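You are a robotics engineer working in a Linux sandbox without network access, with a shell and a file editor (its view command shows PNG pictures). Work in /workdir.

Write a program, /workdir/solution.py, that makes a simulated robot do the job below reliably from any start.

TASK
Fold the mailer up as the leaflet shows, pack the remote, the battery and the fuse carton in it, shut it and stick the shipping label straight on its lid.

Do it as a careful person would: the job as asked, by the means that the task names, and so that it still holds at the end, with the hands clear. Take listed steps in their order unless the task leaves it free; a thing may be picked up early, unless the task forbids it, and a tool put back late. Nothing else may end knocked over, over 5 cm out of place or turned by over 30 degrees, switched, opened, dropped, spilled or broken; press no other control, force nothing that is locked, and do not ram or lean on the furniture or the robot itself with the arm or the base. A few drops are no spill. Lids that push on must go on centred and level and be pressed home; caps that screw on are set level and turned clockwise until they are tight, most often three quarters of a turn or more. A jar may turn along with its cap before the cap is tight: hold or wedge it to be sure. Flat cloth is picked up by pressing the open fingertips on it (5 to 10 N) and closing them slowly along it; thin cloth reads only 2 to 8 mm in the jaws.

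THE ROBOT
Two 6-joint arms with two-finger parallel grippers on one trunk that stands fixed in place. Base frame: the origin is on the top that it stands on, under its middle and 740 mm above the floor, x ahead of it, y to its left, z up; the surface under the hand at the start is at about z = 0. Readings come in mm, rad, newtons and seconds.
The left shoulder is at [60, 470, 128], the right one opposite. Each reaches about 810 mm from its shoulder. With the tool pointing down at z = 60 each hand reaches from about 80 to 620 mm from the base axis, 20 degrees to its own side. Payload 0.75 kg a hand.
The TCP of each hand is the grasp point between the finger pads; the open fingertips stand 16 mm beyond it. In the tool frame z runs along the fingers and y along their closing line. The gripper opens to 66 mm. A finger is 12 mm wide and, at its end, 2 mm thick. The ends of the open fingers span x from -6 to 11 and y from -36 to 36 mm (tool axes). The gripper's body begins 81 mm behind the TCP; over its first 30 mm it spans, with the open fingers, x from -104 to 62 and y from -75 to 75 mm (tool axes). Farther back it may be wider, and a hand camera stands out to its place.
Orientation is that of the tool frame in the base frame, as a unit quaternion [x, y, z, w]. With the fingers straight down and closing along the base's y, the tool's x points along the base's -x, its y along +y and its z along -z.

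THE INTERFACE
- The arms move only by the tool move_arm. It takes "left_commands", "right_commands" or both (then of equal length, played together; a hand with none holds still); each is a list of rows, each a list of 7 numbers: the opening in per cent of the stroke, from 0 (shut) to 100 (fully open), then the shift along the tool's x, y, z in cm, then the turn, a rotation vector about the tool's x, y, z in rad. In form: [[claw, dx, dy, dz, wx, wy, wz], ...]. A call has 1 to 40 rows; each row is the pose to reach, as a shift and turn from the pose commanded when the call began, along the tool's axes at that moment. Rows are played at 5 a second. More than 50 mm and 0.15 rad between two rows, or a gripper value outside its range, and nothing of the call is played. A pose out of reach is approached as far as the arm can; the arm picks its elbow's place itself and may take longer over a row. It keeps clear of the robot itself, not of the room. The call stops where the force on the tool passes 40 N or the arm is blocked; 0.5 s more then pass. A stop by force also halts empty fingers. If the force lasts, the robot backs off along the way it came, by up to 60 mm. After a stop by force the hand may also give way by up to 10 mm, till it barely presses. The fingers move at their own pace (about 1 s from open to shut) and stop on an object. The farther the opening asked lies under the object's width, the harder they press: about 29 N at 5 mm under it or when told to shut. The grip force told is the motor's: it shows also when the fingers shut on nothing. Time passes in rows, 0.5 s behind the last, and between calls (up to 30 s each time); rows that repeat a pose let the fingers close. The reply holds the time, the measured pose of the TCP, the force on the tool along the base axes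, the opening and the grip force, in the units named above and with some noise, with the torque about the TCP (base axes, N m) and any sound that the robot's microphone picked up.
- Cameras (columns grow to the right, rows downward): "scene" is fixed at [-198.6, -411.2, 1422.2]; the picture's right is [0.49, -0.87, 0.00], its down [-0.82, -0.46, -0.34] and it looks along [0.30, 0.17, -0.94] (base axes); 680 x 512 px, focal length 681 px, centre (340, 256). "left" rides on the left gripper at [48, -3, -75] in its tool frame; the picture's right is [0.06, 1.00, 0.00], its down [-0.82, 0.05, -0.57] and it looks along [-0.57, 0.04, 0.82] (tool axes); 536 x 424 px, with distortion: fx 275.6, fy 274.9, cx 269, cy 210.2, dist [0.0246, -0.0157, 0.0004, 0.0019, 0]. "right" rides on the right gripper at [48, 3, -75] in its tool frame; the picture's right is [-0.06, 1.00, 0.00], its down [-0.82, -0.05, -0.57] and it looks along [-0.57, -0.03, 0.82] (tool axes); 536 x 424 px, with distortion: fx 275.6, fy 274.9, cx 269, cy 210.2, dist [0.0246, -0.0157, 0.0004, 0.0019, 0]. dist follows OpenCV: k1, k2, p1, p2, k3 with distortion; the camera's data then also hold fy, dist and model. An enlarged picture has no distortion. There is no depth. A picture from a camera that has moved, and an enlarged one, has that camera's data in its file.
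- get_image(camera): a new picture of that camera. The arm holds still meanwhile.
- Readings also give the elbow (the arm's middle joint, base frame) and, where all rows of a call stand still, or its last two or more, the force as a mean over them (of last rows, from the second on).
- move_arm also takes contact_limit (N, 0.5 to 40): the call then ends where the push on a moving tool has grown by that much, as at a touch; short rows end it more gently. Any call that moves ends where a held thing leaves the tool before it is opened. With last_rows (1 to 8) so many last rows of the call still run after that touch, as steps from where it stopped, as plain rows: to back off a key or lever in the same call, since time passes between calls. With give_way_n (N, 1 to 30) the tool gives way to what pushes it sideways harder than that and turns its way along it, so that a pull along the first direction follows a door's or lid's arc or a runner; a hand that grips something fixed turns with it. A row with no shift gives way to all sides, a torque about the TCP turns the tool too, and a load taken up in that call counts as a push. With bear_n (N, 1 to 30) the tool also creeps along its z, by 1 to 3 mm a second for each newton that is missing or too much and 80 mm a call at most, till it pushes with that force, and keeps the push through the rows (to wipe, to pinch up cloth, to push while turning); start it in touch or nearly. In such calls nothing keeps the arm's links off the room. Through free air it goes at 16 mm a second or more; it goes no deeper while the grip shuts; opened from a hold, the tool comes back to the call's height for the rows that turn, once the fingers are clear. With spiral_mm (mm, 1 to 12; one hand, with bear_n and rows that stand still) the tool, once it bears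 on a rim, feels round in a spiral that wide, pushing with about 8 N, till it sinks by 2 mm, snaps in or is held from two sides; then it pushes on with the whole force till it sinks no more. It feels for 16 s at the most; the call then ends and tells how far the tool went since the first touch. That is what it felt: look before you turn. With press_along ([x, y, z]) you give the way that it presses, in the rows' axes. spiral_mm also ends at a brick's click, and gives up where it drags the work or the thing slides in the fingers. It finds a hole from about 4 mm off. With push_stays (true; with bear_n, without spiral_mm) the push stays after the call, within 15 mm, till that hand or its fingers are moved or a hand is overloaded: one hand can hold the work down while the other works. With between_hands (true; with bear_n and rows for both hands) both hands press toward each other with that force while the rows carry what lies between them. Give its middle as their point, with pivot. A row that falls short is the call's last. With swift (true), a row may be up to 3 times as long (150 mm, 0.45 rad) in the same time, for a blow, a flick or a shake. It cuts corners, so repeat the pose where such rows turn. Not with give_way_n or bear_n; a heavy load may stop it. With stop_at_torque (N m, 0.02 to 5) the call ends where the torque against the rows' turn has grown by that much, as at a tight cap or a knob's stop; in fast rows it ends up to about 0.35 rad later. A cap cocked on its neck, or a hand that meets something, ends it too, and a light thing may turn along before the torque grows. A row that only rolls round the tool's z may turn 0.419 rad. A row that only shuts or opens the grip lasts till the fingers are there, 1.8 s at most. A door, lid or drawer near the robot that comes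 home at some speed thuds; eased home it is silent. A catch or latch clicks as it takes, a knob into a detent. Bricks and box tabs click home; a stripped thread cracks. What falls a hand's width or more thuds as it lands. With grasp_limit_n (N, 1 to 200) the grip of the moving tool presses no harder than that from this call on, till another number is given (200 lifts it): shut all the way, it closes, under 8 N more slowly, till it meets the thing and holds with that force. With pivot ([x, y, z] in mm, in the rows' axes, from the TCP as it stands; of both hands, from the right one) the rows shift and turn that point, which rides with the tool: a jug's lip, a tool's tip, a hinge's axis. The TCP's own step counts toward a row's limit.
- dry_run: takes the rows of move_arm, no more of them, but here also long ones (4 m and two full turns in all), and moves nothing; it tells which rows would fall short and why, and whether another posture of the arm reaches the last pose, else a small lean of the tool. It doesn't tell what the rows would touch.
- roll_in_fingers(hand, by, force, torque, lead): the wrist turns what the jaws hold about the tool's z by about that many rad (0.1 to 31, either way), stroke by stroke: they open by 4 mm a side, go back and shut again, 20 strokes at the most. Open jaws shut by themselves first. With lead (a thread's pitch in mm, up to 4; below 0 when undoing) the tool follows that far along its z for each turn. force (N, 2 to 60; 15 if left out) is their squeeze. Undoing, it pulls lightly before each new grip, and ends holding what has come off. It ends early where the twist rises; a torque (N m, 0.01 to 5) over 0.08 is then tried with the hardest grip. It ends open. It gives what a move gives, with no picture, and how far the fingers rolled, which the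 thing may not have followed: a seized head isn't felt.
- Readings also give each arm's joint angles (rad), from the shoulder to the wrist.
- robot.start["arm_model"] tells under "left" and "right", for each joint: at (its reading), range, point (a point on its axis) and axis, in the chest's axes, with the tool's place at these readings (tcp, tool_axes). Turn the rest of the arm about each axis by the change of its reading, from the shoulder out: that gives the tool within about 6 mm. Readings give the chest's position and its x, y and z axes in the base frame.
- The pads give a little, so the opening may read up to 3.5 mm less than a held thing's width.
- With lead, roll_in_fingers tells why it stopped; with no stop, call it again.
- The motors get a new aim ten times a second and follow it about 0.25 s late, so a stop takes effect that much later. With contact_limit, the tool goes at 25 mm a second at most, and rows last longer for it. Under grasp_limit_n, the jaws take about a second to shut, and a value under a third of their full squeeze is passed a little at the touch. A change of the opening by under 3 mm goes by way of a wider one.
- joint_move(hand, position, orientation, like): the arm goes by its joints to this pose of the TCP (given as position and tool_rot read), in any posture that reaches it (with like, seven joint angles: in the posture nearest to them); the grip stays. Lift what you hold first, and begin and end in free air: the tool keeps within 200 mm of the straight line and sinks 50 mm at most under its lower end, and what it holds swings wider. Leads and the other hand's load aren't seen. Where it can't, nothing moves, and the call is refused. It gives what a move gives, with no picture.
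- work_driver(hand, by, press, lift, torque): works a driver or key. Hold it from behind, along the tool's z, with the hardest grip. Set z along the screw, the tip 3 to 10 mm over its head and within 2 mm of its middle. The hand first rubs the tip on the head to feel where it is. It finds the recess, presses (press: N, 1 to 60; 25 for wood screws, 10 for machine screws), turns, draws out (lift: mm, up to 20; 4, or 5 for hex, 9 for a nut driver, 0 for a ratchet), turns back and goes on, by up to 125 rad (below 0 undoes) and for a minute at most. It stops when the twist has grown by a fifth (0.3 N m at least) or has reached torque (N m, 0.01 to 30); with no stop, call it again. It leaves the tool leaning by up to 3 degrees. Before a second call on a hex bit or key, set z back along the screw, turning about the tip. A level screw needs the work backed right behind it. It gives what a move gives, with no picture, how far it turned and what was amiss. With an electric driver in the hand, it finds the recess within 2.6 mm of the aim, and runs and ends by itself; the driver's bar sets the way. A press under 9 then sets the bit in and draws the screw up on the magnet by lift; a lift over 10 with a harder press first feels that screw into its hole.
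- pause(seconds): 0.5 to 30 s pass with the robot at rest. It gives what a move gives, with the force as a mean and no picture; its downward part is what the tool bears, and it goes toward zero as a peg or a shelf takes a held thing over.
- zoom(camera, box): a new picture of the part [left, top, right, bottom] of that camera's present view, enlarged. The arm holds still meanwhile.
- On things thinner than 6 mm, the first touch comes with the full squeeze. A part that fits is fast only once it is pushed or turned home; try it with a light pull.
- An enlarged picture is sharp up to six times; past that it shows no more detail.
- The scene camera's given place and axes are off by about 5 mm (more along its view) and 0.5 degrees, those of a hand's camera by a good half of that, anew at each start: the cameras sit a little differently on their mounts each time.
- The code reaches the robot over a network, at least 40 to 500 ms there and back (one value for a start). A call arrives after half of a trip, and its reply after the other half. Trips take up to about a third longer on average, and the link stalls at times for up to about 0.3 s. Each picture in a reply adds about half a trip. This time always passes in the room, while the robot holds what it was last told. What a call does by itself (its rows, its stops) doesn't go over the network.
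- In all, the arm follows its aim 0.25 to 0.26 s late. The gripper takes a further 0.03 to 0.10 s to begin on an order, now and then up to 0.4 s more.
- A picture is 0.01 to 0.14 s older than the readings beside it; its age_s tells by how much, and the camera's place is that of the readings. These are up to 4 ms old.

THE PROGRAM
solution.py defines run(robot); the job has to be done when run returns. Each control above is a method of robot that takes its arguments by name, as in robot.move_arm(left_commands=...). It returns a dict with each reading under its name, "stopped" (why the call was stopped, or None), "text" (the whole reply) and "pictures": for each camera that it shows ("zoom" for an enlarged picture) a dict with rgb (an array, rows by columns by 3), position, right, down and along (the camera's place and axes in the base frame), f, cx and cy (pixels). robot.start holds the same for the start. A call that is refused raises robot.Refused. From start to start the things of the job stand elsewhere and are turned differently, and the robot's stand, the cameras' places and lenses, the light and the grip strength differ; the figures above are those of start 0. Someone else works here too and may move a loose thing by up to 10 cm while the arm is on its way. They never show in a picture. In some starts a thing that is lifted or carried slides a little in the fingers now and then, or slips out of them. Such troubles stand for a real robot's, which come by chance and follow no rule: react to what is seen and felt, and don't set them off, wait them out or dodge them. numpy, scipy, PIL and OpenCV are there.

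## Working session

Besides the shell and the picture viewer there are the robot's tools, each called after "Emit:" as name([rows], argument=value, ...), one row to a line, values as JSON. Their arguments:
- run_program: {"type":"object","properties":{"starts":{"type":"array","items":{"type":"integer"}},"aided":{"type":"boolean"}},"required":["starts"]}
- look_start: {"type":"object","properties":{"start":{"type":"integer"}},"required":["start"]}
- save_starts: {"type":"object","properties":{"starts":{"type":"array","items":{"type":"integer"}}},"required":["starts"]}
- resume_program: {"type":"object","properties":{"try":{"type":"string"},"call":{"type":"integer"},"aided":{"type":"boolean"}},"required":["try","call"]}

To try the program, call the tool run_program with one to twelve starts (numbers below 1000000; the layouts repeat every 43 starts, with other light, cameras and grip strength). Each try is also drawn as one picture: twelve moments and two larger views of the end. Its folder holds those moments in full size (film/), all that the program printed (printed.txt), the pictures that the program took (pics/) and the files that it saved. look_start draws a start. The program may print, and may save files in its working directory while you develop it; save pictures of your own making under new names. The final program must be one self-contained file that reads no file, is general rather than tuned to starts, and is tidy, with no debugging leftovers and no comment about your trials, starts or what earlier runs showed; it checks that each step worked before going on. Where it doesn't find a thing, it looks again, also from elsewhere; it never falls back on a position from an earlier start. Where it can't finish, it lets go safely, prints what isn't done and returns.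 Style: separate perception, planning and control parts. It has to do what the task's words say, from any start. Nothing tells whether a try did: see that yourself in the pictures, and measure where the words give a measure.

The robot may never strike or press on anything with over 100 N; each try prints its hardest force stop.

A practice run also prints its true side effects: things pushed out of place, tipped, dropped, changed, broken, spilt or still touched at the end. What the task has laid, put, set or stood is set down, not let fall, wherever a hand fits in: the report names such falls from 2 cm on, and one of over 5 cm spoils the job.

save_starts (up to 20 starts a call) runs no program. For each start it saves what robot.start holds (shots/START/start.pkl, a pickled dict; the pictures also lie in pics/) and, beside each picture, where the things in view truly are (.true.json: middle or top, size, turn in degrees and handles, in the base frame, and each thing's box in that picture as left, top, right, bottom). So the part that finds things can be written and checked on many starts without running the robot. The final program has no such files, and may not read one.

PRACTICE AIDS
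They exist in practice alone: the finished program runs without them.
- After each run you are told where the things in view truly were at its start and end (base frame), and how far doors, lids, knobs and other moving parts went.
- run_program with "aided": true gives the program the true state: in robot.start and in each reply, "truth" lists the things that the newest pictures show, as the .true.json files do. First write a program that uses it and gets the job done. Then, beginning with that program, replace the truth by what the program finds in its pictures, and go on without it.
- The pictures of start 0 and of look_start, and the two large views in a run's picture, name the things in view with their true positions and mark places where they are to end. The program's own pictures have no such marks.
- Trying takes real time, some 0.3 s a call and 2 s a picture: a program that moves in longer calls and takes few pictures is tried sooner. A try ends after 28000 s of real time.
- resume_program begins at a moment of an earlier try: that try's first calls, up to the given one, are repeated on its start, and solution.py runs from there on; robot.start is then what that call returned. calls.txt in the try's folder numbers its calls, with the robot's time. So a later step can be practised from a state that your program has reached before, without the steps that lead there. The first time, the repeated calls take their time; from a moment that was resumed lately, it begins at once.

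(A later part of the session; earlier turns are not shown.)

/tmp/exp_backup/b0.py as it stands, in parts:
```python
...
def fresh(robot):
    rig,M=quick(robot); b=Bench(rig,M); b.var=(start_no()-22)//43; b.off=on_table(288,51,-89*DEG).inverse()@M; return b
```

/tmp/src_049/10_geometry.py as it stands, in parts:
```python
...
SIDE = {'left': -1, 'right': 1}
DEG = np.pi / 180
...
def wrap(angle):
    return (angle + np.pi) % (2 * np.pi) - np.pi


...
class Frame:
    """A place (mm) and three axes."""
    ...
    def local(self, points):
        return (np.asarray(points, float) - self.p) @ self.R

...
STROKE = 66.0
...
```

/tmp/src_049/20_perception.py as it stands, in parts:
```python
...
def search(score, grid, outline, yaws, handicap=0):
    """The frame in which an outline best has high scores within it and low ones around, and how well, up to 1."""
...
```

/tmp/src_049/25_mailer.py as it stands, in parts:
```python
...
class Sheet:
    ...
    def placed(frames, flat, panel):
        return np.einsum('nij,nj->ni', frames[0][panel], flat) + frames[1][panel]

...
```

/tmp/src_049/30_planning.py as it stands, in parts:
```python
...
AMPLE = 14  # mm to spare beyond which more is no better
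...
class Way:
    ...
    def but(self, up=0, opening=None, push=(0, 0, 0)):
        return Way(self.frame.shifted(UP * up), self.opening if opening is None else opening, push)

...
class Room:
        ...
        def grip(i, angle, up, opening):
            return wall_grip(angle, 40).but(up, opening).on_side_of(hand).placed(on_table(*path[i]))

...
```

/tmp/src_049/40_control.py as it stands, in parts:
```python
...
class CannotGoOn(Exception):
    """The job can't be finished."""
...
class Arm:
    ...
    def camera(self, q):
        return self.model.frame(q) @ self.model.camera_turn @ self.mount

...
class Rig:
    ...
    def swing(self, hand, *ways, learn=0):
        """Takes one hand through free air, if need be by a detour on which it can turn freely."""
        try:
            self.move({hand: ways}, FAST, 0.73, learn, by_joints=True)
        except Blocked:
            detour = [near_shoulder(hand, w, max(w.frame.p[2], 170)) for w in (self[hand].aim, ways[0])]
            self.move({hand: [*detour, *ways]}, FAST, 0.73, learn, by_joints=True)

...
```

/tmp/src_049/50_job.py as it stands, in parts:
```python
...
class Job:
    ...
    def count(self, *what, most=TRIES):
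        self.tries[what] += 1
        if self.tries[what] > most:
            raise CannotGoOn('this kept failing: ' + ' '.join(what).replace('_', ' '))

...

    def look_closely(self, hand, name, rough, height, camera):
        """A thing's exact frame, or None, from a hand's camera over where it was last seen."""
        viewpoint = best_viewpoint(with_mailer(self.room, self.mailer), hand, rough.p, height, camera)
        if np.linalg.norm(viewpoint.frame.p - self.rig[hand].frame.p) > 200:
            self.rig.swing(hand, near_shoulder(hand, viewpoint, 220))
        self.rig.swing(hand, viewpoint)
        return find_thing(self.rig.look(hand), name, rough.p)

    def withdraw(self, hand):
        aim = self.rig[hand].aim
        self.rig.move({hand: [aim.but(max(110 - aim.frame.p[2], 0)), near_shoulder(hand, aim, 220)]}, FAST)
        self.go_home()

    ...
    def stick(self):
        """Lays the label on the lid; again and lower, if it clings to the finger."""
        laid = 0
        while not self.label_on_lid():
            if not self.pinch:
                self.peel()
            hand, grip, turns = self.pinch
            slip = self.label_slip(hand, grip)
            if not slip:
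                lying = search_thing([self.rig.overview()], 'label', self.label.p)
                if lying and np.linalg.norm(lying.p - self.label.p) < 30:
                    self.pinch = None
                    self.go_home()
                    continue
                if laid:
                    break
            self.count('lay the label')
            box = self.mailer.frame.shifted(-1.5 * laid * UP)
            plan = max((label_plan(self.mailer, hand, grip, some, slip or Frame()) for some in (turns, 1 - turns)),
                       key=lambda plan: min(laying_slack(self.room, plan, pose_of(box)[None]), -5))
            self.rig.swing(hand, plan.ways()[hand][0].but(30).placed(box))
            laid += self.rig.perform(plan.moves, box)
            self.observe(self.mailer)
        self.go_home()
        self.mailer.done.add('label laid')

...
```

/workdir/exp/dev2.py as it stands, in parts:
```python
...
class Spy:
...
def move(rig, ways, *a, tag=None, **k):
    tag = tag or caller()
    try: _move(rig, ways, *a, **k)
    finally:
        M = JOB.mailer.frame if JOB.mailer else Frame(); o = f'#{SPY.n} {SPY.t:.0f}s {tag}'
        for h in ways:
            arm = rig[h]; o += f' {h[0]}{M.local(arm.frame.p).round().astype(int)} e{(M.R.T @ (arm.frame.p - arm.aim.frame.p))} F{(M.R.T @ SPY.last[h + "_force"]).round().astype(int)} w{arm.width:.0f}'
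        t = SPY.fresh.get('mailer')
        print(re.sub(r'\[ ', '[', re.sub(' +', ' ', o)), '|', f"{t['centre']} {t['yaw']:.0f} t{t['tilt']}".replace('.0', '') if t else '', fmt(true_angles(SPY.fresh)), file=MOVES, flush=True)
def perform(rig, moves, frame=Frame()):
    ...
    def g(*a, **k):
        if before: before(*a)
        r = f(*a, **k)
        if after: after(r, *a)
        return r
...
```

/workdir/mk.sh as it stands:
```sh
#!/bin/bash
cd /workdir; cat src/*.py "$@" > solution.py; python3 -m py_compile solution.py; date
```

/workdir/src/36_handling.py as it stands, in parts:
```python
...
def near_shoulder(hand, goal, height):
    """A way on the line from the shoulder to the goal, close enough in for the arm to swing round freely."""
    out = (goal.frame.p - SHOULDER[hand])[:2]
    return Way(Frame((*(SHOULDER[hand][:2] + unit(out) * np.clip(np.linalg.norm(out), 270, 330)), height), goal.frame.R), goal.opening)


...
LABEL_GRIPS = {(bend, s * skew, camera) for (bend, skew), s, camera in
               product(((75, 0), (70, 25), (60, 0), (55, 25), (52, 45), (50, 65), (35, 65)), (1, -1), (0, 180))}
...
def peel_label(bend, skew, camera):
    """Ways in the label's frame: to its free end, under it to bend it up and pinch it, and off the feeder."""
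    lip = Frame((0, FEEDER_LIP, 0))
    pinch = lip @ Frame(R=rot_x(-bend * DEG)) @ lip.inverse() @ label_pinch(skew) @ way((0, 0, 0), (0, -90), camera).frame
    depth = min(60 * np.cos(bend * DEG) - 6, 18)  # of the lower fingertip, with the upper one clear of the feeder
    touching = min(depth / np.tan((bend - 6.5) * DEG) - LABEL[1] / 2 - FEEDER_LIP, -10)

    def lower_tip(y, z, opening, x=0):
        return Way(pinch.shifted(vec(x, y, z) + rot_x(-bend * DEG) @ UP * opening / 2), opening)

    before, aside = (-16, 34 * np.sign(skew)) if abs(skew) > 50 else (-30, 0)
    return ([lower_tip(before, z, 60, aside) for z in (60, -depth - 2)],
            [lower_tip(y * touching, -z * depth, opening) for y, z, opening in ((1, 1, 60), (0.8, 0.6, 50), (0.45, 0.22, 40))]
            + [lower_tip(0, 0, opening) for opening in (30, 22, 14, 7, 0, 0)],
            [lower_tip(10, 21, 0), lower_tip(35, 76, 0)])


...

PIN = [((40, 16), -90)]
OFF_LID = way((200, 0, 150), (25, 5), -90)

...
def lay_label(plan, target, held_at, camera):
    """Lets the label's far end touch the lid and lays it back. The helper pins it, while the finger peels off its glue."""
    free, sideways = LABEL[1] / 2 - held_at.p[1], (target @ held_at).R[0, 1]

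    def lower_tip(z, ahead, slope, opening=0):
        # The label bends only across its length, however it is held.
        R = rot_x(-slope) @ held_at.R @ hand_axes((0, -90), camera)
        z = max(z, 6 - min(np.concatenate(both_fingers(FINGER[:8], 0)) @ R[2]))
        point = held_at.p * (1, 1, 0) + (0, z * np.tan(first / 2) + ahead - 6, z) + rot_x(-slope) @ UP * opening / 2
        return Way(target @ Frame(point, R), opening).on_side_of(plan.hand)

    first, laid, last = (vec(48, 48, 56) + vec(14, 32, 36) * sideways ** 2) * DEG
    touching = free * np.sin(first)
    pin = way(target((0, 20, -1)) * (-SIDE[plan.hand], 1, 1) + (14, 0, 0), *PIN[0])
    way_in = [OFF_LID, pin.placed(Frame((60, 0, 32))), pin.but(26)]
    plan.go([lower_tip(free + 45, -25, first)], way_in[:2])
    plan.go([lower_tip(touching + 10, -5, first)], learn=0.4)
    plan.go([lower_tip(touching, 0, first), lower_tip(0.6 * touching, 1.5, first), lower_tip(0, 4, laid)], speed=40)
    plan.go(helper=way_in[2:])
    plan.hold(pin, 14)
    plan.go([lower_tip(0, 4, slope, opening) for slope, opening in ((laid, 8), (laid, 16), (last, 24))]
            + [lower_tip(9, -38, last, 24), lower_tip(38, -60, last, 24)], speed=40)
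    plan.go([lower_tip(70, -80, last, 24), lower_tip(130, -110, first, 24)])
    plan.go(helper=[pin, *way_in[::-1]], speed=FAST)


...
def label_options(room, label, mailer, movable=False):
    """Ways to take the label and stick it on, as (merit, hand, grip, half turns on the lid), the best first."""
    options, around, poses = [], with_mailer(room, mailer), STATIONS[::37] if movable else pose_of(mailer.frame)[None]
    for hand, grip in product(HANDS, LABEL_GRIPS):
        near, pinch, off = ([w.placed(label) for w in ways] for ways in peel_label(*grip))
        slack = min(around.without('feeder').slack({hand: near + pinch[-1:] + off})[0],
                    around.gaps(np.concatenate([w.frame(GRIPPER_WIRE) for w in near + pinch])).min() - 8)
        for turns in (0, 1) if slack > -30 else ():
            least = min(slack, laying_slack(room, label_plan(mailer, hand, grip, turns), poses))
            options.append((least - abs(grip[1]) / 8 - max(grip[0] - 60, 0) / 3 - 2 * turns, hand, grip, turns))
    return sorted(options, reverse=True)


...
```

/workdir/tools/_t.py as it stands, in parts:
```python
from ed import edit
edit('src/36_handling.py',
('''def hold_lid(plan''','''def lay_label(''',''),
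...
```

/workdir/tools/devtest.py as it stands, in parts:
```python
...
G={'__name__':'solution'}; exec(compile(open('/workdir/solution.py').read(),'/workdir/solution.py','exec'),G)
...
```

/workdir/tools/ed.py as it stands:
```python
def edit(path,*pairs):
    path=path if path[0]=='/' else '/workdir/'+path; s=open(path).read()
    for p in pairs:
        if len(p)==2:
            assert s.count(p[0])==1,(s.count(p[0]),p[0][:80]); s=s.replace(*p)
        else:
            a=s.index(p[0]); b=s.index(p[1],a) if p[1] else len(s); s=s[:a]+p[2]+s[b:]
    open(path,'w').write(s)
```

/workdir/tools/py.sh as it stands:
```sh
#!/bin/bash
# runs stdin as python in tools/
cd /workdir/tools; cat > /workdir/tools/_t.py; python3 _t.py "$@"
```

```bash
cd /workdir && tools/py.sh <<'E'
from ed import edit
edit('src/36_handling.py',
('''PIN = [((40, 16), -90)]
''',''),
('*PIN[0])','(40, 16), -90)'),
('''    depth = min(60 * np.cos(bend * DEG) - 6, 18)  # of the lower fingertip, with the upper one clear of the feeder
''','''    deepest = STROKE * np.cos(bend * DEG) - 2  # for the lower fingertip, with the upper one clear of the feeder
    depth = min(deepest, 18)
'''),
('''[lower_tip(before, z, 60, aside) for z in (60, -depth - 2)]''','''[lower_tip(before, z, STROKE, aside) for z in (60, -min(deepest, 20))]'''),
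('''((1, 1, 60), (0.8, 0.6, 50)''','''((1, 1, STROKE), (0.8, 0.6, 53)'''),
('''max(grip[0] - 60, 0) / 3''','''max(grip[0] - 60, 0) / 2'''),
)
edit('src/50_job.py',
('''    def look_closely(self, hand, name, rough, height, camera):''','''    def look_closely(self, hand, name, rough, height, camera, opening=STROKE):'''),
('''hand, rough.p, height, camera)
''','''hand, rough.p, height, camera).but(opening=opening)
'''),
('''            if not slip:
                lying''','''            self.count('lay the label')''','''            if not slip and self.look_closely(hand, 'label', self.label, 130, -90 * SIDE[hand], opening=0):
                self.pinch = None
                self.withdraw(hand)
                continue
            if not slip:
                self.rig.swing(hand, near_shoulder(hand, self.rig[hand].aim, 220))
                if laid:
                    break
'''),
)
E
sed -n '/^class Room/,$p' src/30_planning.py
```

```text
class Room:
    """What stands on the table: for each thing its height and every place's distance from it."""
    MARGIN = 12

    def __init__(self, things=()):
        self.things = dict(things)

    def adding(self, name, covered, height):
        outside, inside = (cv2.distanceTransform(mask.astype('u1'), cv2.DIST_L2, 5) for mask in (~covered, covered))
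        return Room({**self.things, name: (height, (np.minimum(outside, 1000) - inside) * MAP_STEP)})

    def without(self, *names):
        return Room({name: thing for name, thing in self.things.items() if name not in names})

    def only(self, *names):
        return Room({name: self.things[name] for name in names if name in self.things})

    def gaps(self, points):
        cells = np.moveaxis(map_cells(points), -1, 0)[::-1]
        gaps = np.full(points.shape[:-1], 500.0)
        for height, distance in self.things.values():
            near = points[..., 2] < height + 60
            found = map_coordinates(distance, cells[:, near], order=1, mode='nearest')
            gaps[near] = np.minimum(gaps[near], np.maximum(found, points[near][:, 2] - height))
        return gaps

    def cleared(self, way):
        """The way, shifted no more than it takes to keep the hand off things."""
        if self.gaps(way.points()).min() > self.MARGIN:
            return way
        shifts = corners(np.arange(-75, 76, 15), np.arange(-75, 76, 15), [0])
        gaps = np.minimum(self.gaps(way.points() + shifts[:, None]).min(1), self.MARGIN)
        return way.placed(Frame(shifts[np.argmax(gaps - np.linalg.norm(shifts, axis=1) / 2)]))

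    def slack(self, ways, poses=np.zeros((1, 3)), also=np.zeros((0, 3))):
        """For each pose of the ways' frame, the mm to spare for the arms, and for further points that go along."""
        gaps = self.gaps(carried(undersides(np.r_[swept(ways), also]), poses)).min(1)
        return np.minimum(gaps - self.MARGIN, reach_slack(ways, poses))


def fixtures(clear, mailer, items, label):
    """The room without the loose things: whatever is neither clear table nor one of them counts as tall."""
    known = clear | map_area(mailer.frame(SLABS['blank'].points), 25) | map_area(feeder_outline(label), 40) | map_discs(BASES, 175)
    for name, frame in items.items():
        known |= map_area(frame(rectangle(ITEMS[name])), 30)
    tall = cv2.morphologyEx((~known).astype('u1'), cv2.MORPH_OPEN, np.ones((7, 7))) > 0
    room = Room().adding('tall', tall | map_discs([MAST], 50), 1000)
    for name, radius, height in (('plates', 117, 25), ('bases', 108, 140), ('shoulders', 96, 200), ('upper arms', 68, 380)):
        room = room.adding(name, map_discs(BASES, radius), height)
    return room


def furnish(room, items, label):
    room = room.adding('feeder', map_area(feeder_outline(label)) | map_area(label(rectangle(LABEL))), FEEDER[2])
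    for name, frame in items.items():
        room = room.adding(name, map_area(frame(rectangle(ITEMS[name]))), ITEMS[name][2])
    return room


# ---- Where the mailer should stand, and how it gets there
BEST_STATION = vec(300, 0, -90 * DEG)
STATIONS = BEST_STATION + corners(np.arange(-60, 61, 15), np.arange(-165, 166, 15), np.arange(-35, 36, 7) * DEG)


def coming_steps(mailer, count=9):
    """For each of the next steps, the ways to choose from, and points on the mailer as it should be by then."""
    for later in range(count):
        plans = next_plans(mailer)
        if later and next_step(mailer)[0] is break_side:
            del plans[1:]
        if plans:
            yield [plan.ways() for plan in plans], mailer.points()
            mailer = mailer.changed(None, plans[0].result, plans[0].done)


def best_station(room, steps):
    """The pose with room for the first of the steps and, as far as can be, for those after it."""
    poses = STATIONS
    score = -np.linalg.norm((poses - BEST_STATION) * (1, 1, 300), axis=1) / 40
    for later, (choices, points) in enumerate(steps):
        slack = np.minimum(np.max([room.slack(ways, poses, points) for ways in choices], 0), AMPLE)
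        if later:
            score += 0.8 ** later * (np.maximum(slack, 0) + 20 * (slack > 3))
        else:
            good = slack > slack.max() - 8
            poses, score = poses[good], (score + 2 * slack)[good]
    return poses[score.argmax()]


def slide_path(room, mailer, goal):
    """Poses that take the mailer to the goal, well clear of what is fixed and if possible of the items."""
    start, middle = pose_of(mailer.frame), vec(0, 50, 0)
    points = undersides(mailer.points(), 20) - middle
    fixed, loose = room.without(*ITEMS), room.only(*ITEMS)
    turn, tries = wrap(goal[2] - start[2]), []
    for by in [turn] + [turn - np.sign(turn) * 2 * np.pi] * int(abs(turn) > 2):
        ends = np.array([start, (*goal[:2], start[2] + by)])
        ends[:, :2] = carried(middle[None], ends)[:, 0, :2]
        share = np.linspace(0, 1, 12 + int(abs(by) * 9))
        waves = np.sin(np.pi * share[:, None] * np.arange(1, 6))

        def path(x):
            return np.linspace(*ends, len(share)) + waves @ x.reshape(-1, 3) / (1, 1, 250)

        def misfit(x):
            moved = carried(points, path(x))
            return np.r_[np.maximum(30 - fixed.gaps(moved).min(1), 0), 0.1 * np.maximum(30 - loose.gaps(moved).min(1), 0),
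                         0.2 * (np.diff(path(x), axis=0) * (1, 1, 250)).ravel()]

        fit = least_squares(misfit, np.zeros(15), x_scale=30, max_nfev=20)
        tries.append((fit.cost, path(fit.x)))
    poses = min(tries, key=lambda t: t[0])[1]
    return np.c_[carried(-middle[None], poses)[:, 0, :2], poses[:, 2]]


# Inner corners of the flat mailer: where a fingertip is set down, and where it then lodges.
NOOKS = {'behind': ((164, 75, 0), (153.5, 64.5, 0)), 'before': ((164, -75, 0), (153.5, -64.5, 0)),
         'tuck': ((101, 254, 0), (90, 246, 0)), 'thumb': ((0, -137, 0), (0, -123, 0))}
NOOK_PAIRS = [('behind', 'before'), ('tuck', 'before'), ('behind', 'thumb'), ('tuck', 'thumb')]


def arms_apart(tips):
    """For rows of places of both hands, how far each is from the other arm, seen from above."""
    gaps = []
    for hand in HANDS:
        arm, to = ((tips[h] - SHOULDER[hand])[:, :2] for h in (hand, OTHER[hand]))
        share = np.clip((arm * to).sum(1) / (arm * arm).sum(1), 0, 1)
        gaps.append(np.linalg.norm(to - arm * share[:, None], axis=1))
    return np.min(gaps, 0)


def run_length(slack):
    """The last index up to which there is room, and the least slack till then."""
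    end = np.argmax(np.r_[slack, -1] < 0) - 1
    return end, slack[:end + 1].min(initial=AMPLE)


def nook_posture(room, hand, track):
    """The axes in which a hand can follow a nook farthest, and its slack along the track."""
    options = []
    x, y, _ = SHOULDER[hand] - track[:12, 1].mean(0)
    # A fingertip that is pushed outward over the table digs in when it is near its shoulder.
    outward = (track[:, 1] - SHOULDER[hand])[:, :2] @ (1, 1j)
    heading = np.diff(np.r_[track[:1, 0], track[:, 1]], axis=0)[:, :2] @ (1, 1j)
    glide = np.abs(outward) - 305 * np.cos(np.angle(heading / outward))
    for lean, veer, camera in product((16, 5), (0, -35, 35), (90, -90)):
        bearing = np.arctan2(y, x) / DEG + veer
        tip = way((0, 0, 0), rot_z(bearing * DEG)[:2, 0] * lean, bearing + camera)
        slack = np.min([glide, *(room.slack({hand: [tip]}, track[:, lodged]) for lodged in (0, 1))], 0)
        options.append((run_length(slack), tip.frame.R, slack))
    return max(options, key=lambda option: option[0])[1:]


def cage(room, path):
    """How far along the path two fingertips in facing nooks can take the flat mailer, and the moves for that."""
    tracks = {(nook, s): carried(np.array(NOOKS[nook]) * (s, 1, 1), path) for nook, s in product(NOOKS, (1, -1))}
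    postures = {(hand, nook): nook_posture(room, hand, tracks[nook]) for hand, nook in product(HANDS, tracks)}

    def merit(nooks):
        apart = arms_apart({hand: tracks[nook][:, 1] for hand, nook in nooks.items()})
        return run_length(np.min([apart - 195, *(postures[pair][1] for pair in nooks.items())], 0))

    def tip(hand, i, lodged, push=(0, 0, 0)):
        return Way(Frame(tracks[nooks[hand]][i, lodged], postures[hand, nooks[hand]][0]), 0, push)

    def entering(hand):
        outside, lodged = tracks[nooks[hand]][0]
        drag = 4.3 * unit(lodged - outside) - 5 * UP
        return ([tip(hand, 0, 0).but(up) for up in (7, 3, 1)] + [tip(hand, 0, 0, -3 * UP)]
                + [tip(hand, 0, 0, drag), tip(hand, 0, 1, drag), pressing(hand, 0)])

    def pressing(hand, i):
        own, other = (tracks[nooks[h]][:, 1] for h in (hand, OTHER[hand]))
        return tip(hand, i, 1, 3.5 * unit(other[i] - own[i]) + 4.7 * unit(np.gradient(own, axis=0)[i]) * (0 < i < end) - 5 * UP)

    nooks = max((dict(zip(hands, zip(pair, (s, -s)))) for pair, s, hands in product(NOOK_PAIRS, (1, -1), (HANDS, HANDS[::-1]))), key=merit)
    end = merit(nooks)[0]
    return end, [({hand: [tip(hand, 0, 0).but(130)] for hand in HANDS}, dict(speed=FAST, learn=0.5, by_joints=True)),
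                 ({hand: [tip(hand, 0, 0).but(16)] for hand in HANDS}, dict(speed=FAST, learn=0.4)),
                 ({hand: entering(hand) for hand in HANDS}, dict(speed=35)),
                 ({hand: [pressing(hand, i) for i in range(1, end + 1)] for hand in HANDS}, dict(speed=90)),
                 ({hand: [tip(hand, end, 1).but(up) for up in (0, 3, 8, 130)] for hand in HANDS}, {})]


def tow(room, mailer, path):
    """The path's end, and the moves that take the mailer there by its standing front wall."""
    options = []
    for hand in HANDS:
        def grip(i, angle, up, opening):
            return wall_grip(angle, 40).but(up, opening).on_side_of(hand).placed(on_table(*path[i]))

        front, aside = mailer.angles['front'], BESIDE.on_side_of(hand)
        moves = [([aside.placed(mailer.frame), grip(0, front, 45, 40), grip(0, front, 0, 40)], dict(speed=FAST, learn=0.3)),
                 ([grip(0, 88, 0, 20)], {}), ([grip(0, 88, 0, 0)], {}),
                 ([grip(i, 88, 1, 0) for i in range(len(path))], dict(speed=80, turn=0.25)),
                 ([grip(-1, 88, 0, 30)], {}), ([grip(-1, 88, 45, 30), aside.placed(on_table(*path[-1]))], dict(speed=FAST))]
        options.append((room.slack({hand: [w for ways, _ in moves for w in ways]})[0], [({hand: ways}, how) for ways, how in moves]))
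    return len(path) - 1, max(options, key=lambda option: option[0])[1]
```

```bash
cd /workdir && cat > exp/m.py <<'E'
RESUME, STAGES = {265: ('049_start265', 429), 290: ('049_start290', 331)}, 'fold stick inspect'
MOST = 3
E
./mk.sh exp/dev2.py exp/m.py && cat tools/devtest.py | head -30 && sed -n 1,80p tools/dry.py
```

```text
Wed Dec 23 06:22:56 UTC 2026
"""runs the dev build against a replayed survey followed by a perfect fake robot, to catch crashes"""
import rep,sys,os,numpy as np
os.makedirs('/tmp/t_start22',exist_ok=True); os.chdir('/tmp/t_start22')
G={'__name__':'solution'}; exec(compile(open('/workdir/solution.py').read(),'/workdir/solution.py','exec'),G)
class R(rep.Replay):
    def next(s,name):
        if s.i+1<len(s.log): s.i+=1; return s.reply(s.i)
        r=dict(s.reply({'move_arm':14,'get_image':9,'zoom':4}[name])); r['pictures']={**r['pictures'],**s.reply(10)['pictures']}; J=G['JOB']
        for h in('left','right'):
            a=J.rig[h]; F=G['forward'](h,a.wanted); r[h+'_position']=F.p; r[h+'_tool_rot']=G['Rotation'].from_matrix(F.R).as_quat(); r[h+'_width']=a.aim.opening+2
        return r
R.joint_move=lambda s,**k:{**s.reply(0),'stopped':None}
R.dry_run=lambda s,**k:{'text':'','pictures':{}}
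G['SLABS']['label'].fit=lambda v,f,r:f if r[0]==12 or G['JOB'].tries['lay the label',] else None
G['_real_fit']=lambda v,e,b:(e,0)
G['search_thing_']=G['search_thing']
G['find_thing']=lambda v,n,near:G['JOB'].label if n=='label' else G['JOB'].items[n]
G['run'](R('032_start22'))
print(open('out.txt').read()[-900:])
"""plays src on a perfect robot with true things; reports moves, clearances and joint limits.  dry.py [-v] starts"""
import sys,os,pickle,time,glob,json,traceback,numpy as np
V='-v' in sys.argv
src=''.join(open(f).read() for f in sorted(glob.glob('/workdir/src/*.py'))); exec(compile(src,'solution.py','exec')); LINES=src.splitlines()
np.set_printoptions(precision=0,suppress=True,linewidth=200)
def truth(n):
    T={}
    for f in sorted(glob.glob(f'/workdir/shots/{n}/pics/*.true.json')):
        d=json.load(open(f))
        for t in (d if isinstance(d,list) else d['things']): T[t['name']]=t
    return T
class Solid:
    def __init__(s,c,step=14): s.faces=np.unique(ConvexHull(c).equations.round(4),axis=0); s.points=wire(np.array(c,float),step)
    def gap(s,p): return (p@s.faces[:,:3].T+s.faces[:,3]).max(1).min()
GS=[Solid(g) for g in GRIPPER]; FS={s:Solid(FINGER*(1,s,1)) for s in(1,-1)}
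PS={n:Solid([(u,v,z) for u,v in p[3] for z in(0,CARD)],8) for n,p in PANELS.items()}
def parts(w): return [(w.frame,s) for s in GS]+[(w.frame@Frame((0,s*w.opening/2,0)),f) for s,f in FS.items()]
def gapb(A,B):
    g=[]
    for a,b in((A,B),(B,A)):
        p=np.concatenate([f(s.points) for f,s in a]); g+=[s.gap(f.local(p)) for f,s in b]
    return min(g)
class Fake:
    class Refused(Exception): pass
    def __init__(s,n): s.start=pickle.load(open(f'/workdir/shots/{n}/start.pkl','rb')); s.t=0; s.n=0
    def move_arm(s,**k):
        s.t+=len(k['left_commands'])/5+.8; s.n+=1; r=dict(s.start); r['stopped']=None; r['text']='time_s'; r['heard']='click, click'
        for h in HANDS:
            a=job.rig[h]; F=forward(h,a.wanted); r[h+'_position']=F.p; r[h+'_tool_rot']=Rotation.from_matrix(F.R).as_quat(); r[h+'_width']=a.aim.opening+2
        return r
Fake.dry_run=lambda s,**k:{'text':''} if max(map(len,k.values()))<=40 else 1/0
trace=[]; oc=Arm.command
def command(a,w): r=oc(a,w); trace.append((a.hand,w,a.wanted)); return r
Arm.command=command
om=Rig.move; moving=set()
def move(rig,ways,*a,**k):
    trace.clear(); om(rig,ways,*a,**k); o=''
    if not trace: return
    P={h:[(w,q) for hh,w,q in trace if hh==h] for h in HANDS}
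    g=min([gapb(parts(a),parts(b)) for (a,_),(b,_) in list(zip(*P.values()))[::-2] if np.linalg.norm(a.frame.p-b.frame.p)<330]+[99])
    if g<(15 if V else 6): o+=f' HANDS {g:.0f}'
    for h in ways:
        Q=np.array([q for _,q in P[h]])
        for j in range(6):
            if Q[:,j].min()<[-3,-1.75,.3,-3,.17,-3][j] or Q[:,j].max()>JOINT_HIGH[j]+.03: o+=f' {h[0]}q{j} {Q[:,j].min():.2f}..{Q[:,j].max():.2f}'
        if len(Q)>1 and np.abs(np.diff(Q,axis=0)).max()>.6: o+=f' {h[0]}jump {np.abs(np.diff(Q,axis=0)).max():.2f}'
        pts=np.concatenate([w.points() for w,_ in P[h]])
        for n in('tall','plates','bases','shoulders','feeder','upper arms'):
            g=ROOM.only(n).gaps(pts).min()
            if g<4 and not(n=='feeder' and stage=='stick'): o+=f' {h[0]}:{n} {g:.0f}'
        m=job.mailer
        for n in PANELS:
            c=n; mv=False
            while c: mv|=c in moving; c=PANELS[c][0]
            fr=panel_frame(n,m.angles)
            if mv or np.allclose(fr.R,np.eye(3)) or (moving and not V): continue
            if PS[n].gap((m.frame@fr).local(pts))>25: continue
            g=min(gapb(parts(w),[(m.frame@fr,PS[n])]) for w,_ in P[h])
            if g<(3 if V else 0): o+=f' {h[0]}:{n} {g:.0f}'
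    if o:
        f=[f for f in traceback.extract_stack() if f.filename=='solution.py'][-1]
        print('   !',WHERE[0] if f.name=='perform' else f.name+': '+LINES[f.lineno-1].strip()[:45],'->',o)
Rig.move=move; WHERE=['']; TAG={}
og=Plan.go
def go(p,*a,**k):
    og(p,*a,**k); f=sys._getframe(1)
    while f.f_code.co_name in('hold','leave'): f=f.f_back
    TAG[id(p.moves[-1][0])]=(p,f.f_code.co_name+': '+LINES[f.f_lineno-1].strip()[:50])
Plan.go=go; op=Rig.perform
def perform(rig,moves,frame=Frame()):
    for mv in moves:
        p,WHERE[0]=TAG.get(id(mv[0]),(None,'slide')); moving.clear()
        moving.update(['x']+[k for k,v in p.result.items() if abs(v-job.mailer.angles[k])>20] if p else ['floor']); op(rig,[mv],frame)
    moving.clear(); LOG.append(WHERE[0].split(':')[0][:9]+(f'({p.hand[0]}{job.room.slack(p.ways(),pose_of(job.mailer.frame)[None])[0]:.0f})' if p else '')); return True
Rig.perform=perform
fit_mailer=lambda v,e,b:(e,0); Rig.look=lambda *a:None; Job.calibrate=lambda *a:None
find_in_box=lambda *a:None; SLABS['label'].fit=lambda v,f,r:f if r[0]==12 or job.tries['lay the label',] else None
def find_thing(v,n,near): return job.label if n=='label' else job.items[n]
def spy(name,fmt):
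    f=globals()[name]
```

```bash
cd /workdir && tools/py.sh <<'E'
from ed import edit
edit('exp/dev2.py',
('''        t = SPY.fresh.get('mailer')
''','''        t, lab = SPY.fresh.get('mailer'), SPY.fresh.get('shipping label')
        if lab and re.search('label|peel|stick', tag): o += f" LAB{M.local(SPY.G(lab['centre'])).round().astype(int)} y{wrap(lab['yaw'] * DEG - M.yaw) / DEG:.0f} t{lab['tilt']} {lab['foot_top_z']}".replace('.0', '')
'''))
E
./mk.sh exp/dev2.py exp/m.py && (cd tools && timeout 550 python3 devtest.py | tail -8 | cut -c1-200)
```

```text
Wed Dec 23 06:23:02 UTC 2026Traceback (most recent call last):
  File "/workdir/tools/devtest.py", line 18, in <module>
    G['run'](R('032_start22'))
    ~~~~~~~~^^^^^^^^^^^^^^^^^^
  File "/workdir/solution.py", line 2562, in run
    globals()['RESUME'] = RESUME[VARIANT] if isinstance(RESUME, dict) else RESUME
                          ~~~~~~^^^^^^^^^
KeyError: 22
```

```bash
cd /workdir && cat > exp/m0.py <<'E'
RESUME, STAGES = None, 'survey set_up fold pack stick inspect'
MOST = 3
E
./mk.sh exp/dev2.py exp/m0.py && (cd tools && timeout 550 python3 devtest.py | tail -8 | cut -c1-200); grep LAB /tmp/t_start22/moves.txt | head -2 | cut -c1-200; ./mk.sh exp/dev2.py exp/m.py
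```

```text
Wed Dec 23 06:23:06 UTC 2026
  label (6, ('right', (52, -45, 0), 1))
  #414 14s (285,0,-97.0) d(0,0,-0.0)  ERR(45,-2,-7.6) F86 B86 L95 oR90 rR87 iR93 beR90 oL90 rL87 iL93 beL90 feL90 wL91
@415 press_label
  by right slack 84
  #425 14s (285,0,-97.0) d(0,0,-0.0)  ERR(45,-2,-7.6) F86 B86 L95 oR90 rR87 iR93 beR90 oL90 rL87 iL93 beL90 feL90 wL91
@425 inspect
END 14s real 41s  | rem[-221  251    8] 164 t0 bat[-345   31    8] -37 t0 fus[-231 -124    8] 40 t0 shi[410 -20  75] 18 t0

#391 14s peel:2332 r[368 0 163] e[0. -0. 0.] F[0 0 -4] w68 LAB[364 29 75] y26 t0 [75, 76] | [288, 51, 2] -89 t0 
#392 14s peel:2333 r[368 0 113] e[0. 0. 0.] F[0 0 -4] w68 LAB[364 29 75] y26 t0 [75, 76] | [288, 51, 2] -89 t0 
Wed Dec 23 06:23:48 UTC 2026
```

Emit:
resume_program(try="049_start265", call=429, aided=true)

```text
start 265: the program ran to its end; ended at 1058 s after 40 calls; force stops 1, the hardest at 40 N; side effects: none; picture: runs/050_start265/film.png
truly, at the start (base frame, mm): mailer middle [240.0, 69.0, 2.0], turned -101.0 degrees; remote middle [493.0, 274.0, 8.0], turned -126.0 degrees; mailer inside top [244.0, 68.0, 3.0], turned -101.0 degrees; battery middle [283.0, 412.0, 8.0], turned 12.0 degrees; fuse carton middle [461.0, 392.0, 8.0], turned -159.0 degrees; shipping label middle [121.0, -270.0, 75.0], turned -123.0 degrees; leaflet middle [504.0, -337.0, 133.0], turned -94.0 degrees; mailer left inner wall middle [279.0, 276.0, 2.0], turned to 0.0 degrees (shut 90.0, open 0.0); mailer left wall top middle [272.0, 239.0, 2.0], turned to 0.0 degrees (shut 90.0, open 0.0); label feeder middle [157.0, -294.0, 38.0], turned -123.0 degrees; mailer left outer wall middle [265.0, 201.0, 2.0], turned to -0.0 degrees (shut 90.0, open 0.0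); mailer left back ear middle [354.0, 171.0, 2.0], turned to 0.0 degrees (shut 90.0, open 0.0); mailer left front ear middle [171.0, 206.0, 2.0], turned to -0.0 degrees (shut 90.0, open 0.0); mailer left lid wing middle [445.0, 146.0, 2.0], turned to 0.0 degrees (shut 90.0, open 0.0); mailer right inner wall middle [201.0, -138.0, 2.0], turned to 0.0 degrees (shut 90.0, open 0.0); mailer right lid wing middle [403.0, -77.0, 2.0], turned to 0.0 degrees (shut 90.0, open 0.0)
truly, at the end (base frame, mm): mailer middle [259.0, 69.0, 2.0], turned -90.0 degrees; shipping label middle [270.0, 52.0, 72.0], turned -91.0 degrees; mailer right wall top middle [260.0, -27.0, 72.0], turned to 94.7 degrees (shut 90.0, open 0.0); mailer left wall top middle [259.0, 164.0, 73.0], turned to 81.7 degrees (shut 90.0, open 0.0); mailer right lid wing middle [268.0, -19.0, 43.0], turned to 89.4 degrees (shut 90.0, open 0.0); mailer right outer wall middle [260.0, -30.0, 37.0], turned to 89.6 degrees (shut 90.0, open 0.0); mailer right back ear middle [295.0, -26.0, 38.0], turned to 89.5 degrees (shut 90.0, open 0.0); mailer right inner wall middle [260.0, -23.0, 37.0], turned to 84.7 degrees (shut 90.0, open 0.0); mailer left outer wall middle [259.0, 167.0, 37.0], turned to 89.6 degrees (shut 90.0, open 0.0); mailer left lid wing middle [267.0, 154.0, 44.0], turned to 94.6 degrees (shut 90.0, open 0.0); mailer left back ear middle [294.0, 164.0, 38.0], turned to 89.5 degrees (shut 90.0, open 0.0); mailer left inner wall middle [259.0, 160.0, 39.0], turned to 97.6 degrees (shut 90.0, open 0.0); mailer right front ear middle [226.0, -27.0, 36.0], turned to 89.5 degrees (shut 90.0, open 0.0); mailer left front ear middle [225.0, 164.0, 36.0], turned to 89.5 degrees (shut 90.0, open 0.0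); label feeder middle [157.0, -294.0, 38.0], turned -123.0 degrees; mailer lid middle [267.0, 69.0, 70.0], turned to 97.1 degrees (shut 90.0, open 0.0)
truly, parts that move: mailer left inner wall turns from 90 (shut) to 0 (open) degrees: 0 at the start, -0.2 to 102.8 on the way, 97.6 at the end; mailer left wall top turns from 90 (shut) to 0 (open) degrees: 0 at the start, -0.1 to 88.6 on the way, 81.7 at the end; mailer left outer wall turns from 90 (shut) to 0 (open) degrees: -0 at the start, -0 to 90.4 on the way, 89.6 at the end; mailer left back ear turns from 90 (shut) to 0 (open) degrees: 0 at the start, -0.9 to 141.3 on the way, 89.5 at the end; mailer left front ear turns from 90 (shut) to 0 (open) degrees: -0 at the start, -21.1 to 150.4 on the way, 89.5 at the end; mailer left lid wing turns from 90 (shut) to 0 (open) degrees: 0 at the start, 0 to 172 on the way, 94.6 at the end; mailer right inner wall turns from 90 (shut) to 0 (open) degrees: 0 at the start, 0 to 104.4 on the way, 84.7 at the end; mailer right lid wing turns from 90 (shut) to 0 (open) degrees: 0 at the start, 0 to 161.9 on the way, 89.4 at the end
```

```bash
cd /workdir && grep -v 'label fit None' runs/050_start265/moves.txt | sed 's/|.*//' | cut -c1-190
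```

```text
@429 stick
#430 954s look_closely:2115 r[281 -112 219] e[0.8 -0.4 -1.4] F[-5 2 2] w65 
#431 956s look_closely:2116 r[358 -140 186] e[-1. 0.3 0.8] F[-4 1 3] w65 
  label fit (-2,-0,1.1)
  #432 saw label err(-0,1,-0.1)
  label (-2, ('left', (50, -65, 0), 0))
#434 959s withdraw:2121 r[279 -111 221] e[-0.9 0.9 0.9] F[4 -1 -4] w65 
#435 961s go_home:2034 l[-231 15 249] e[-0.8 -0.5 -0.8] F[3 4 3] w66 r[229 15 251] e[-1.1 0.1 1.4] F[4 -3 -2] w65 
#437 970s peel:2332 l[294 -129 166] e[0.6 -2.8 1.8] F[1 1 3] w66 LAB[338 -140 75] y-32 t0 [75, 76] 
#438 972s peel:2333 l[294 -128 114] e[0.3 -1.7 -0.1] F[0 0 2] w66 LAB[338 -140 75] y-32 t0 [75, 76] 
#439 973s peel:2334 l[292 -129 85] e[-0.9 -2.9 1.2] F[1 -2 2] w66 LAB[338 -140 75] y-32 t0 [75, 76] 
#440 976s peel:2341 l[317 -150 80] e[0.4 2.7 -3.1] F[10 2 0] w0 LAB[341 -138 86] y-32 t0 [75, 96] 
#441 979s peel:2345 l[335 -121 159] e[-1.1 2.8 0. ] F[-9 -4 0] w0 LAB[352 -117 142] y-35 t53 [110, 175] 
#442 980s peel:2346 l[336 -117 199] e[0.4 6.1 -10.2] F[0 1 -3] w0 LAB[354 -114 182] y-35 t54 [149, 215] 
#443 984s label_slip:2352 l[-21 3 165] e[-0.5 3.1 -4.9] F[1 2 2] w0 LAB[-12 15 147] y-72 t75 [107, 186] 
#444 988s label_slip:2353 r[227 17 250] e[-2.5 2. -0.1] F[4 -4 -4] w65 LAB[-12 15 148] y-72 t75 [109, 187] 
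  label fit (2,-7,-0.0)
#446 992s stick:2385 l[2 18 207] e[-0. 2.5 0.8] F[4 4 -1] w0 LAB[16 27 191] y-2 t63 [156, 227] 
#447 996s lay_label:1660 l[1 19 174] e[-1.3 2.7 -2.2] F[0 0 2] w0 r[87 27 103] e[-2.1 0.2 0.6] F[5 -4 1] w0 LAB[15 27 158] y-1 t63 [122, 194] 
#448 998s lay_label:1661 l[2 13 130] e[-0.5 1.7 -2.4] F[0 1 2] w0 LAB[16 21 114] y-2 t63 [78, 150] 
#449 1000s lay_label:1662 l[2 -5 84] e[0.3 2.3 -0.1] F[-3 -1 1] w0 LAB[17 20 90] y2 t14 [73, 107] 
#450 1002s lay_label:1663 r[28 27 98] e[-0.8 0.5 1.2] F[6 -3 0] w0 LAB[17 20 90] y2 t13 [73, 106] 
#451 1003s lay_label:1664 r[27 25 82] e[-1.7 -2.2 -0.2] F[0 0 2] w0 LAB[17 20 90] y2 t13 [73, 106] 
#452 1004s lay_label:1664 r[27 24 74] e[-1.7 -2.8 3.8] F[-3 -3 12] w0 LAB[17 19 89] y2 t16 [72, 106] 
#453 1008s lay_label:1665 l[4 -42 111] e[2. 3.3 1.1] F[-1 1 -4] w24 LAB[17 9 79] y-0 t12 [72, 85] 
#454 1010s lay_label:1667 l[4 -43 211] e[1.9 1.1 3.1] F[0 1 -4] w24 LAB[18 9 79] y-0 t15 [71, 86] 
#455 1012s lay_label:1668 r[200 -1 147] e[-0.1 -1. -3.2] F[-6 4 0] w0 LAB[17 10 72] y-0 t2 [70, 74] 
#456 1019s go_home:2034 l[-231 16 252] e[-0.7 0.8 2.3] F[1 0 -3] w66 r[230 16 250] e[0.4 0.6 0.2] F[4 -2 -3] w66 
  #458 1019s (267,62,-90.4) d(0,-1,0.2) T74 wR94 doubt0.03
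  label fit (1,3,-3.2)
#459 1022s go_home:2034 l[-231 15 252] e[-1.2 0.1 2. ] F[3 4 3] w66 r[230 16 250] e[0.4 0.9 0.5] F[0 1 1] w66 
@459 press_label
  by right slack 55
#460 1027s press_label:1678 r[17 39 133] e[2.1 1.6 2.4] F[8 -4 -2] w0 l[-66 9 100] e[1.7 1.7 0.3] F[-5 -4 1] w0 LAB[17 11 72] y-1 t2 [70, 74] 
#461 1028s press_label:1679 l[-67 7 82] e[1.1 -0.5 0.2] F[0 1 2] w0 LAB[17 11 72] y-1 t2 [70, 74] 
#462 1030s press_label:1679 l[-67 7 73] e[1.3 0.1 2.8] F[5 2 10] w0 LAB[17 11 72] y-1 t2 [70, 74] 
#463 1031s press_label:1680 r[17 38 84] e[1.6 0.5 0.8] F[-1 1 3] w0 LAB[17 11 72] y-1 t2 [70, 74] 
#466 1050s press_label:1681 r[30 -28 74] e[-0.1 -1.2 -4. ] F[-2 1 -3] w0 LAB[17 11 72] y-1 t2 [70, 74] 
#467 1057s press_label:1684 r[230 16 250] e[-0.4 1.5 0.4] F[2 -1 -2] w66 l[-232 16 253] e[-2.1 0.6 2.7] F[0 1 -3] w65 LAB[17 11 72] y-1 t2 [70, 74] 
  #469 1057s (267,62,-90.4) d(0,-0,-0.1)  ERR(0,-1,0.1) wR5 doubt0.03
@469 inspect
  label fit (1,3,-3.2)
END 1057s real 217s F89 B85 L97 T82 oR90 rR95 iR85 beR90 feR90 wR89 oL90 rL82 iL98 beL90 feL90 wL95 
```

```bash
cd /workdir
cat > exp/p.py <<'E'
RESUME, STAGES = None, 'survey set_up stick'
MOST = 3
_stick2, _peel_label = Job.stick, peel_label
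def stick2(j):
    global LABEL_GRIPS, laying_slack, peel_label
    laying_slack = lambda *a: AMPLE
    if VARIANT in (290, 277, 299, 235): LABEL_GRIPS = {g for g in LABEL_GRIPS if g[0] == 75}
    elif VARIANT in (300, 289): LABEL_GRIPS = {g for g in LABEL_GRIPS if g[0] == 70}
    else:
        def peel_label(*g):
            return [[w.placed(Frame((0, 0, 40 * (j.tries['look at the label',] < 2)))) for w in ws] for ws in _peel_label(*g)]
    count = j.count
    def c(*w, **k):
        if w == ('lay the label',): raise CannotGoOn('test over')
        count(*w, **k)
    j.count = c
    _stick2(j)
Job.stick = stick2
E
./mk.sh exp/dev2.py exp/p.py
```

```text
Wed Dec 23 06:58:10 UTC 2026
```

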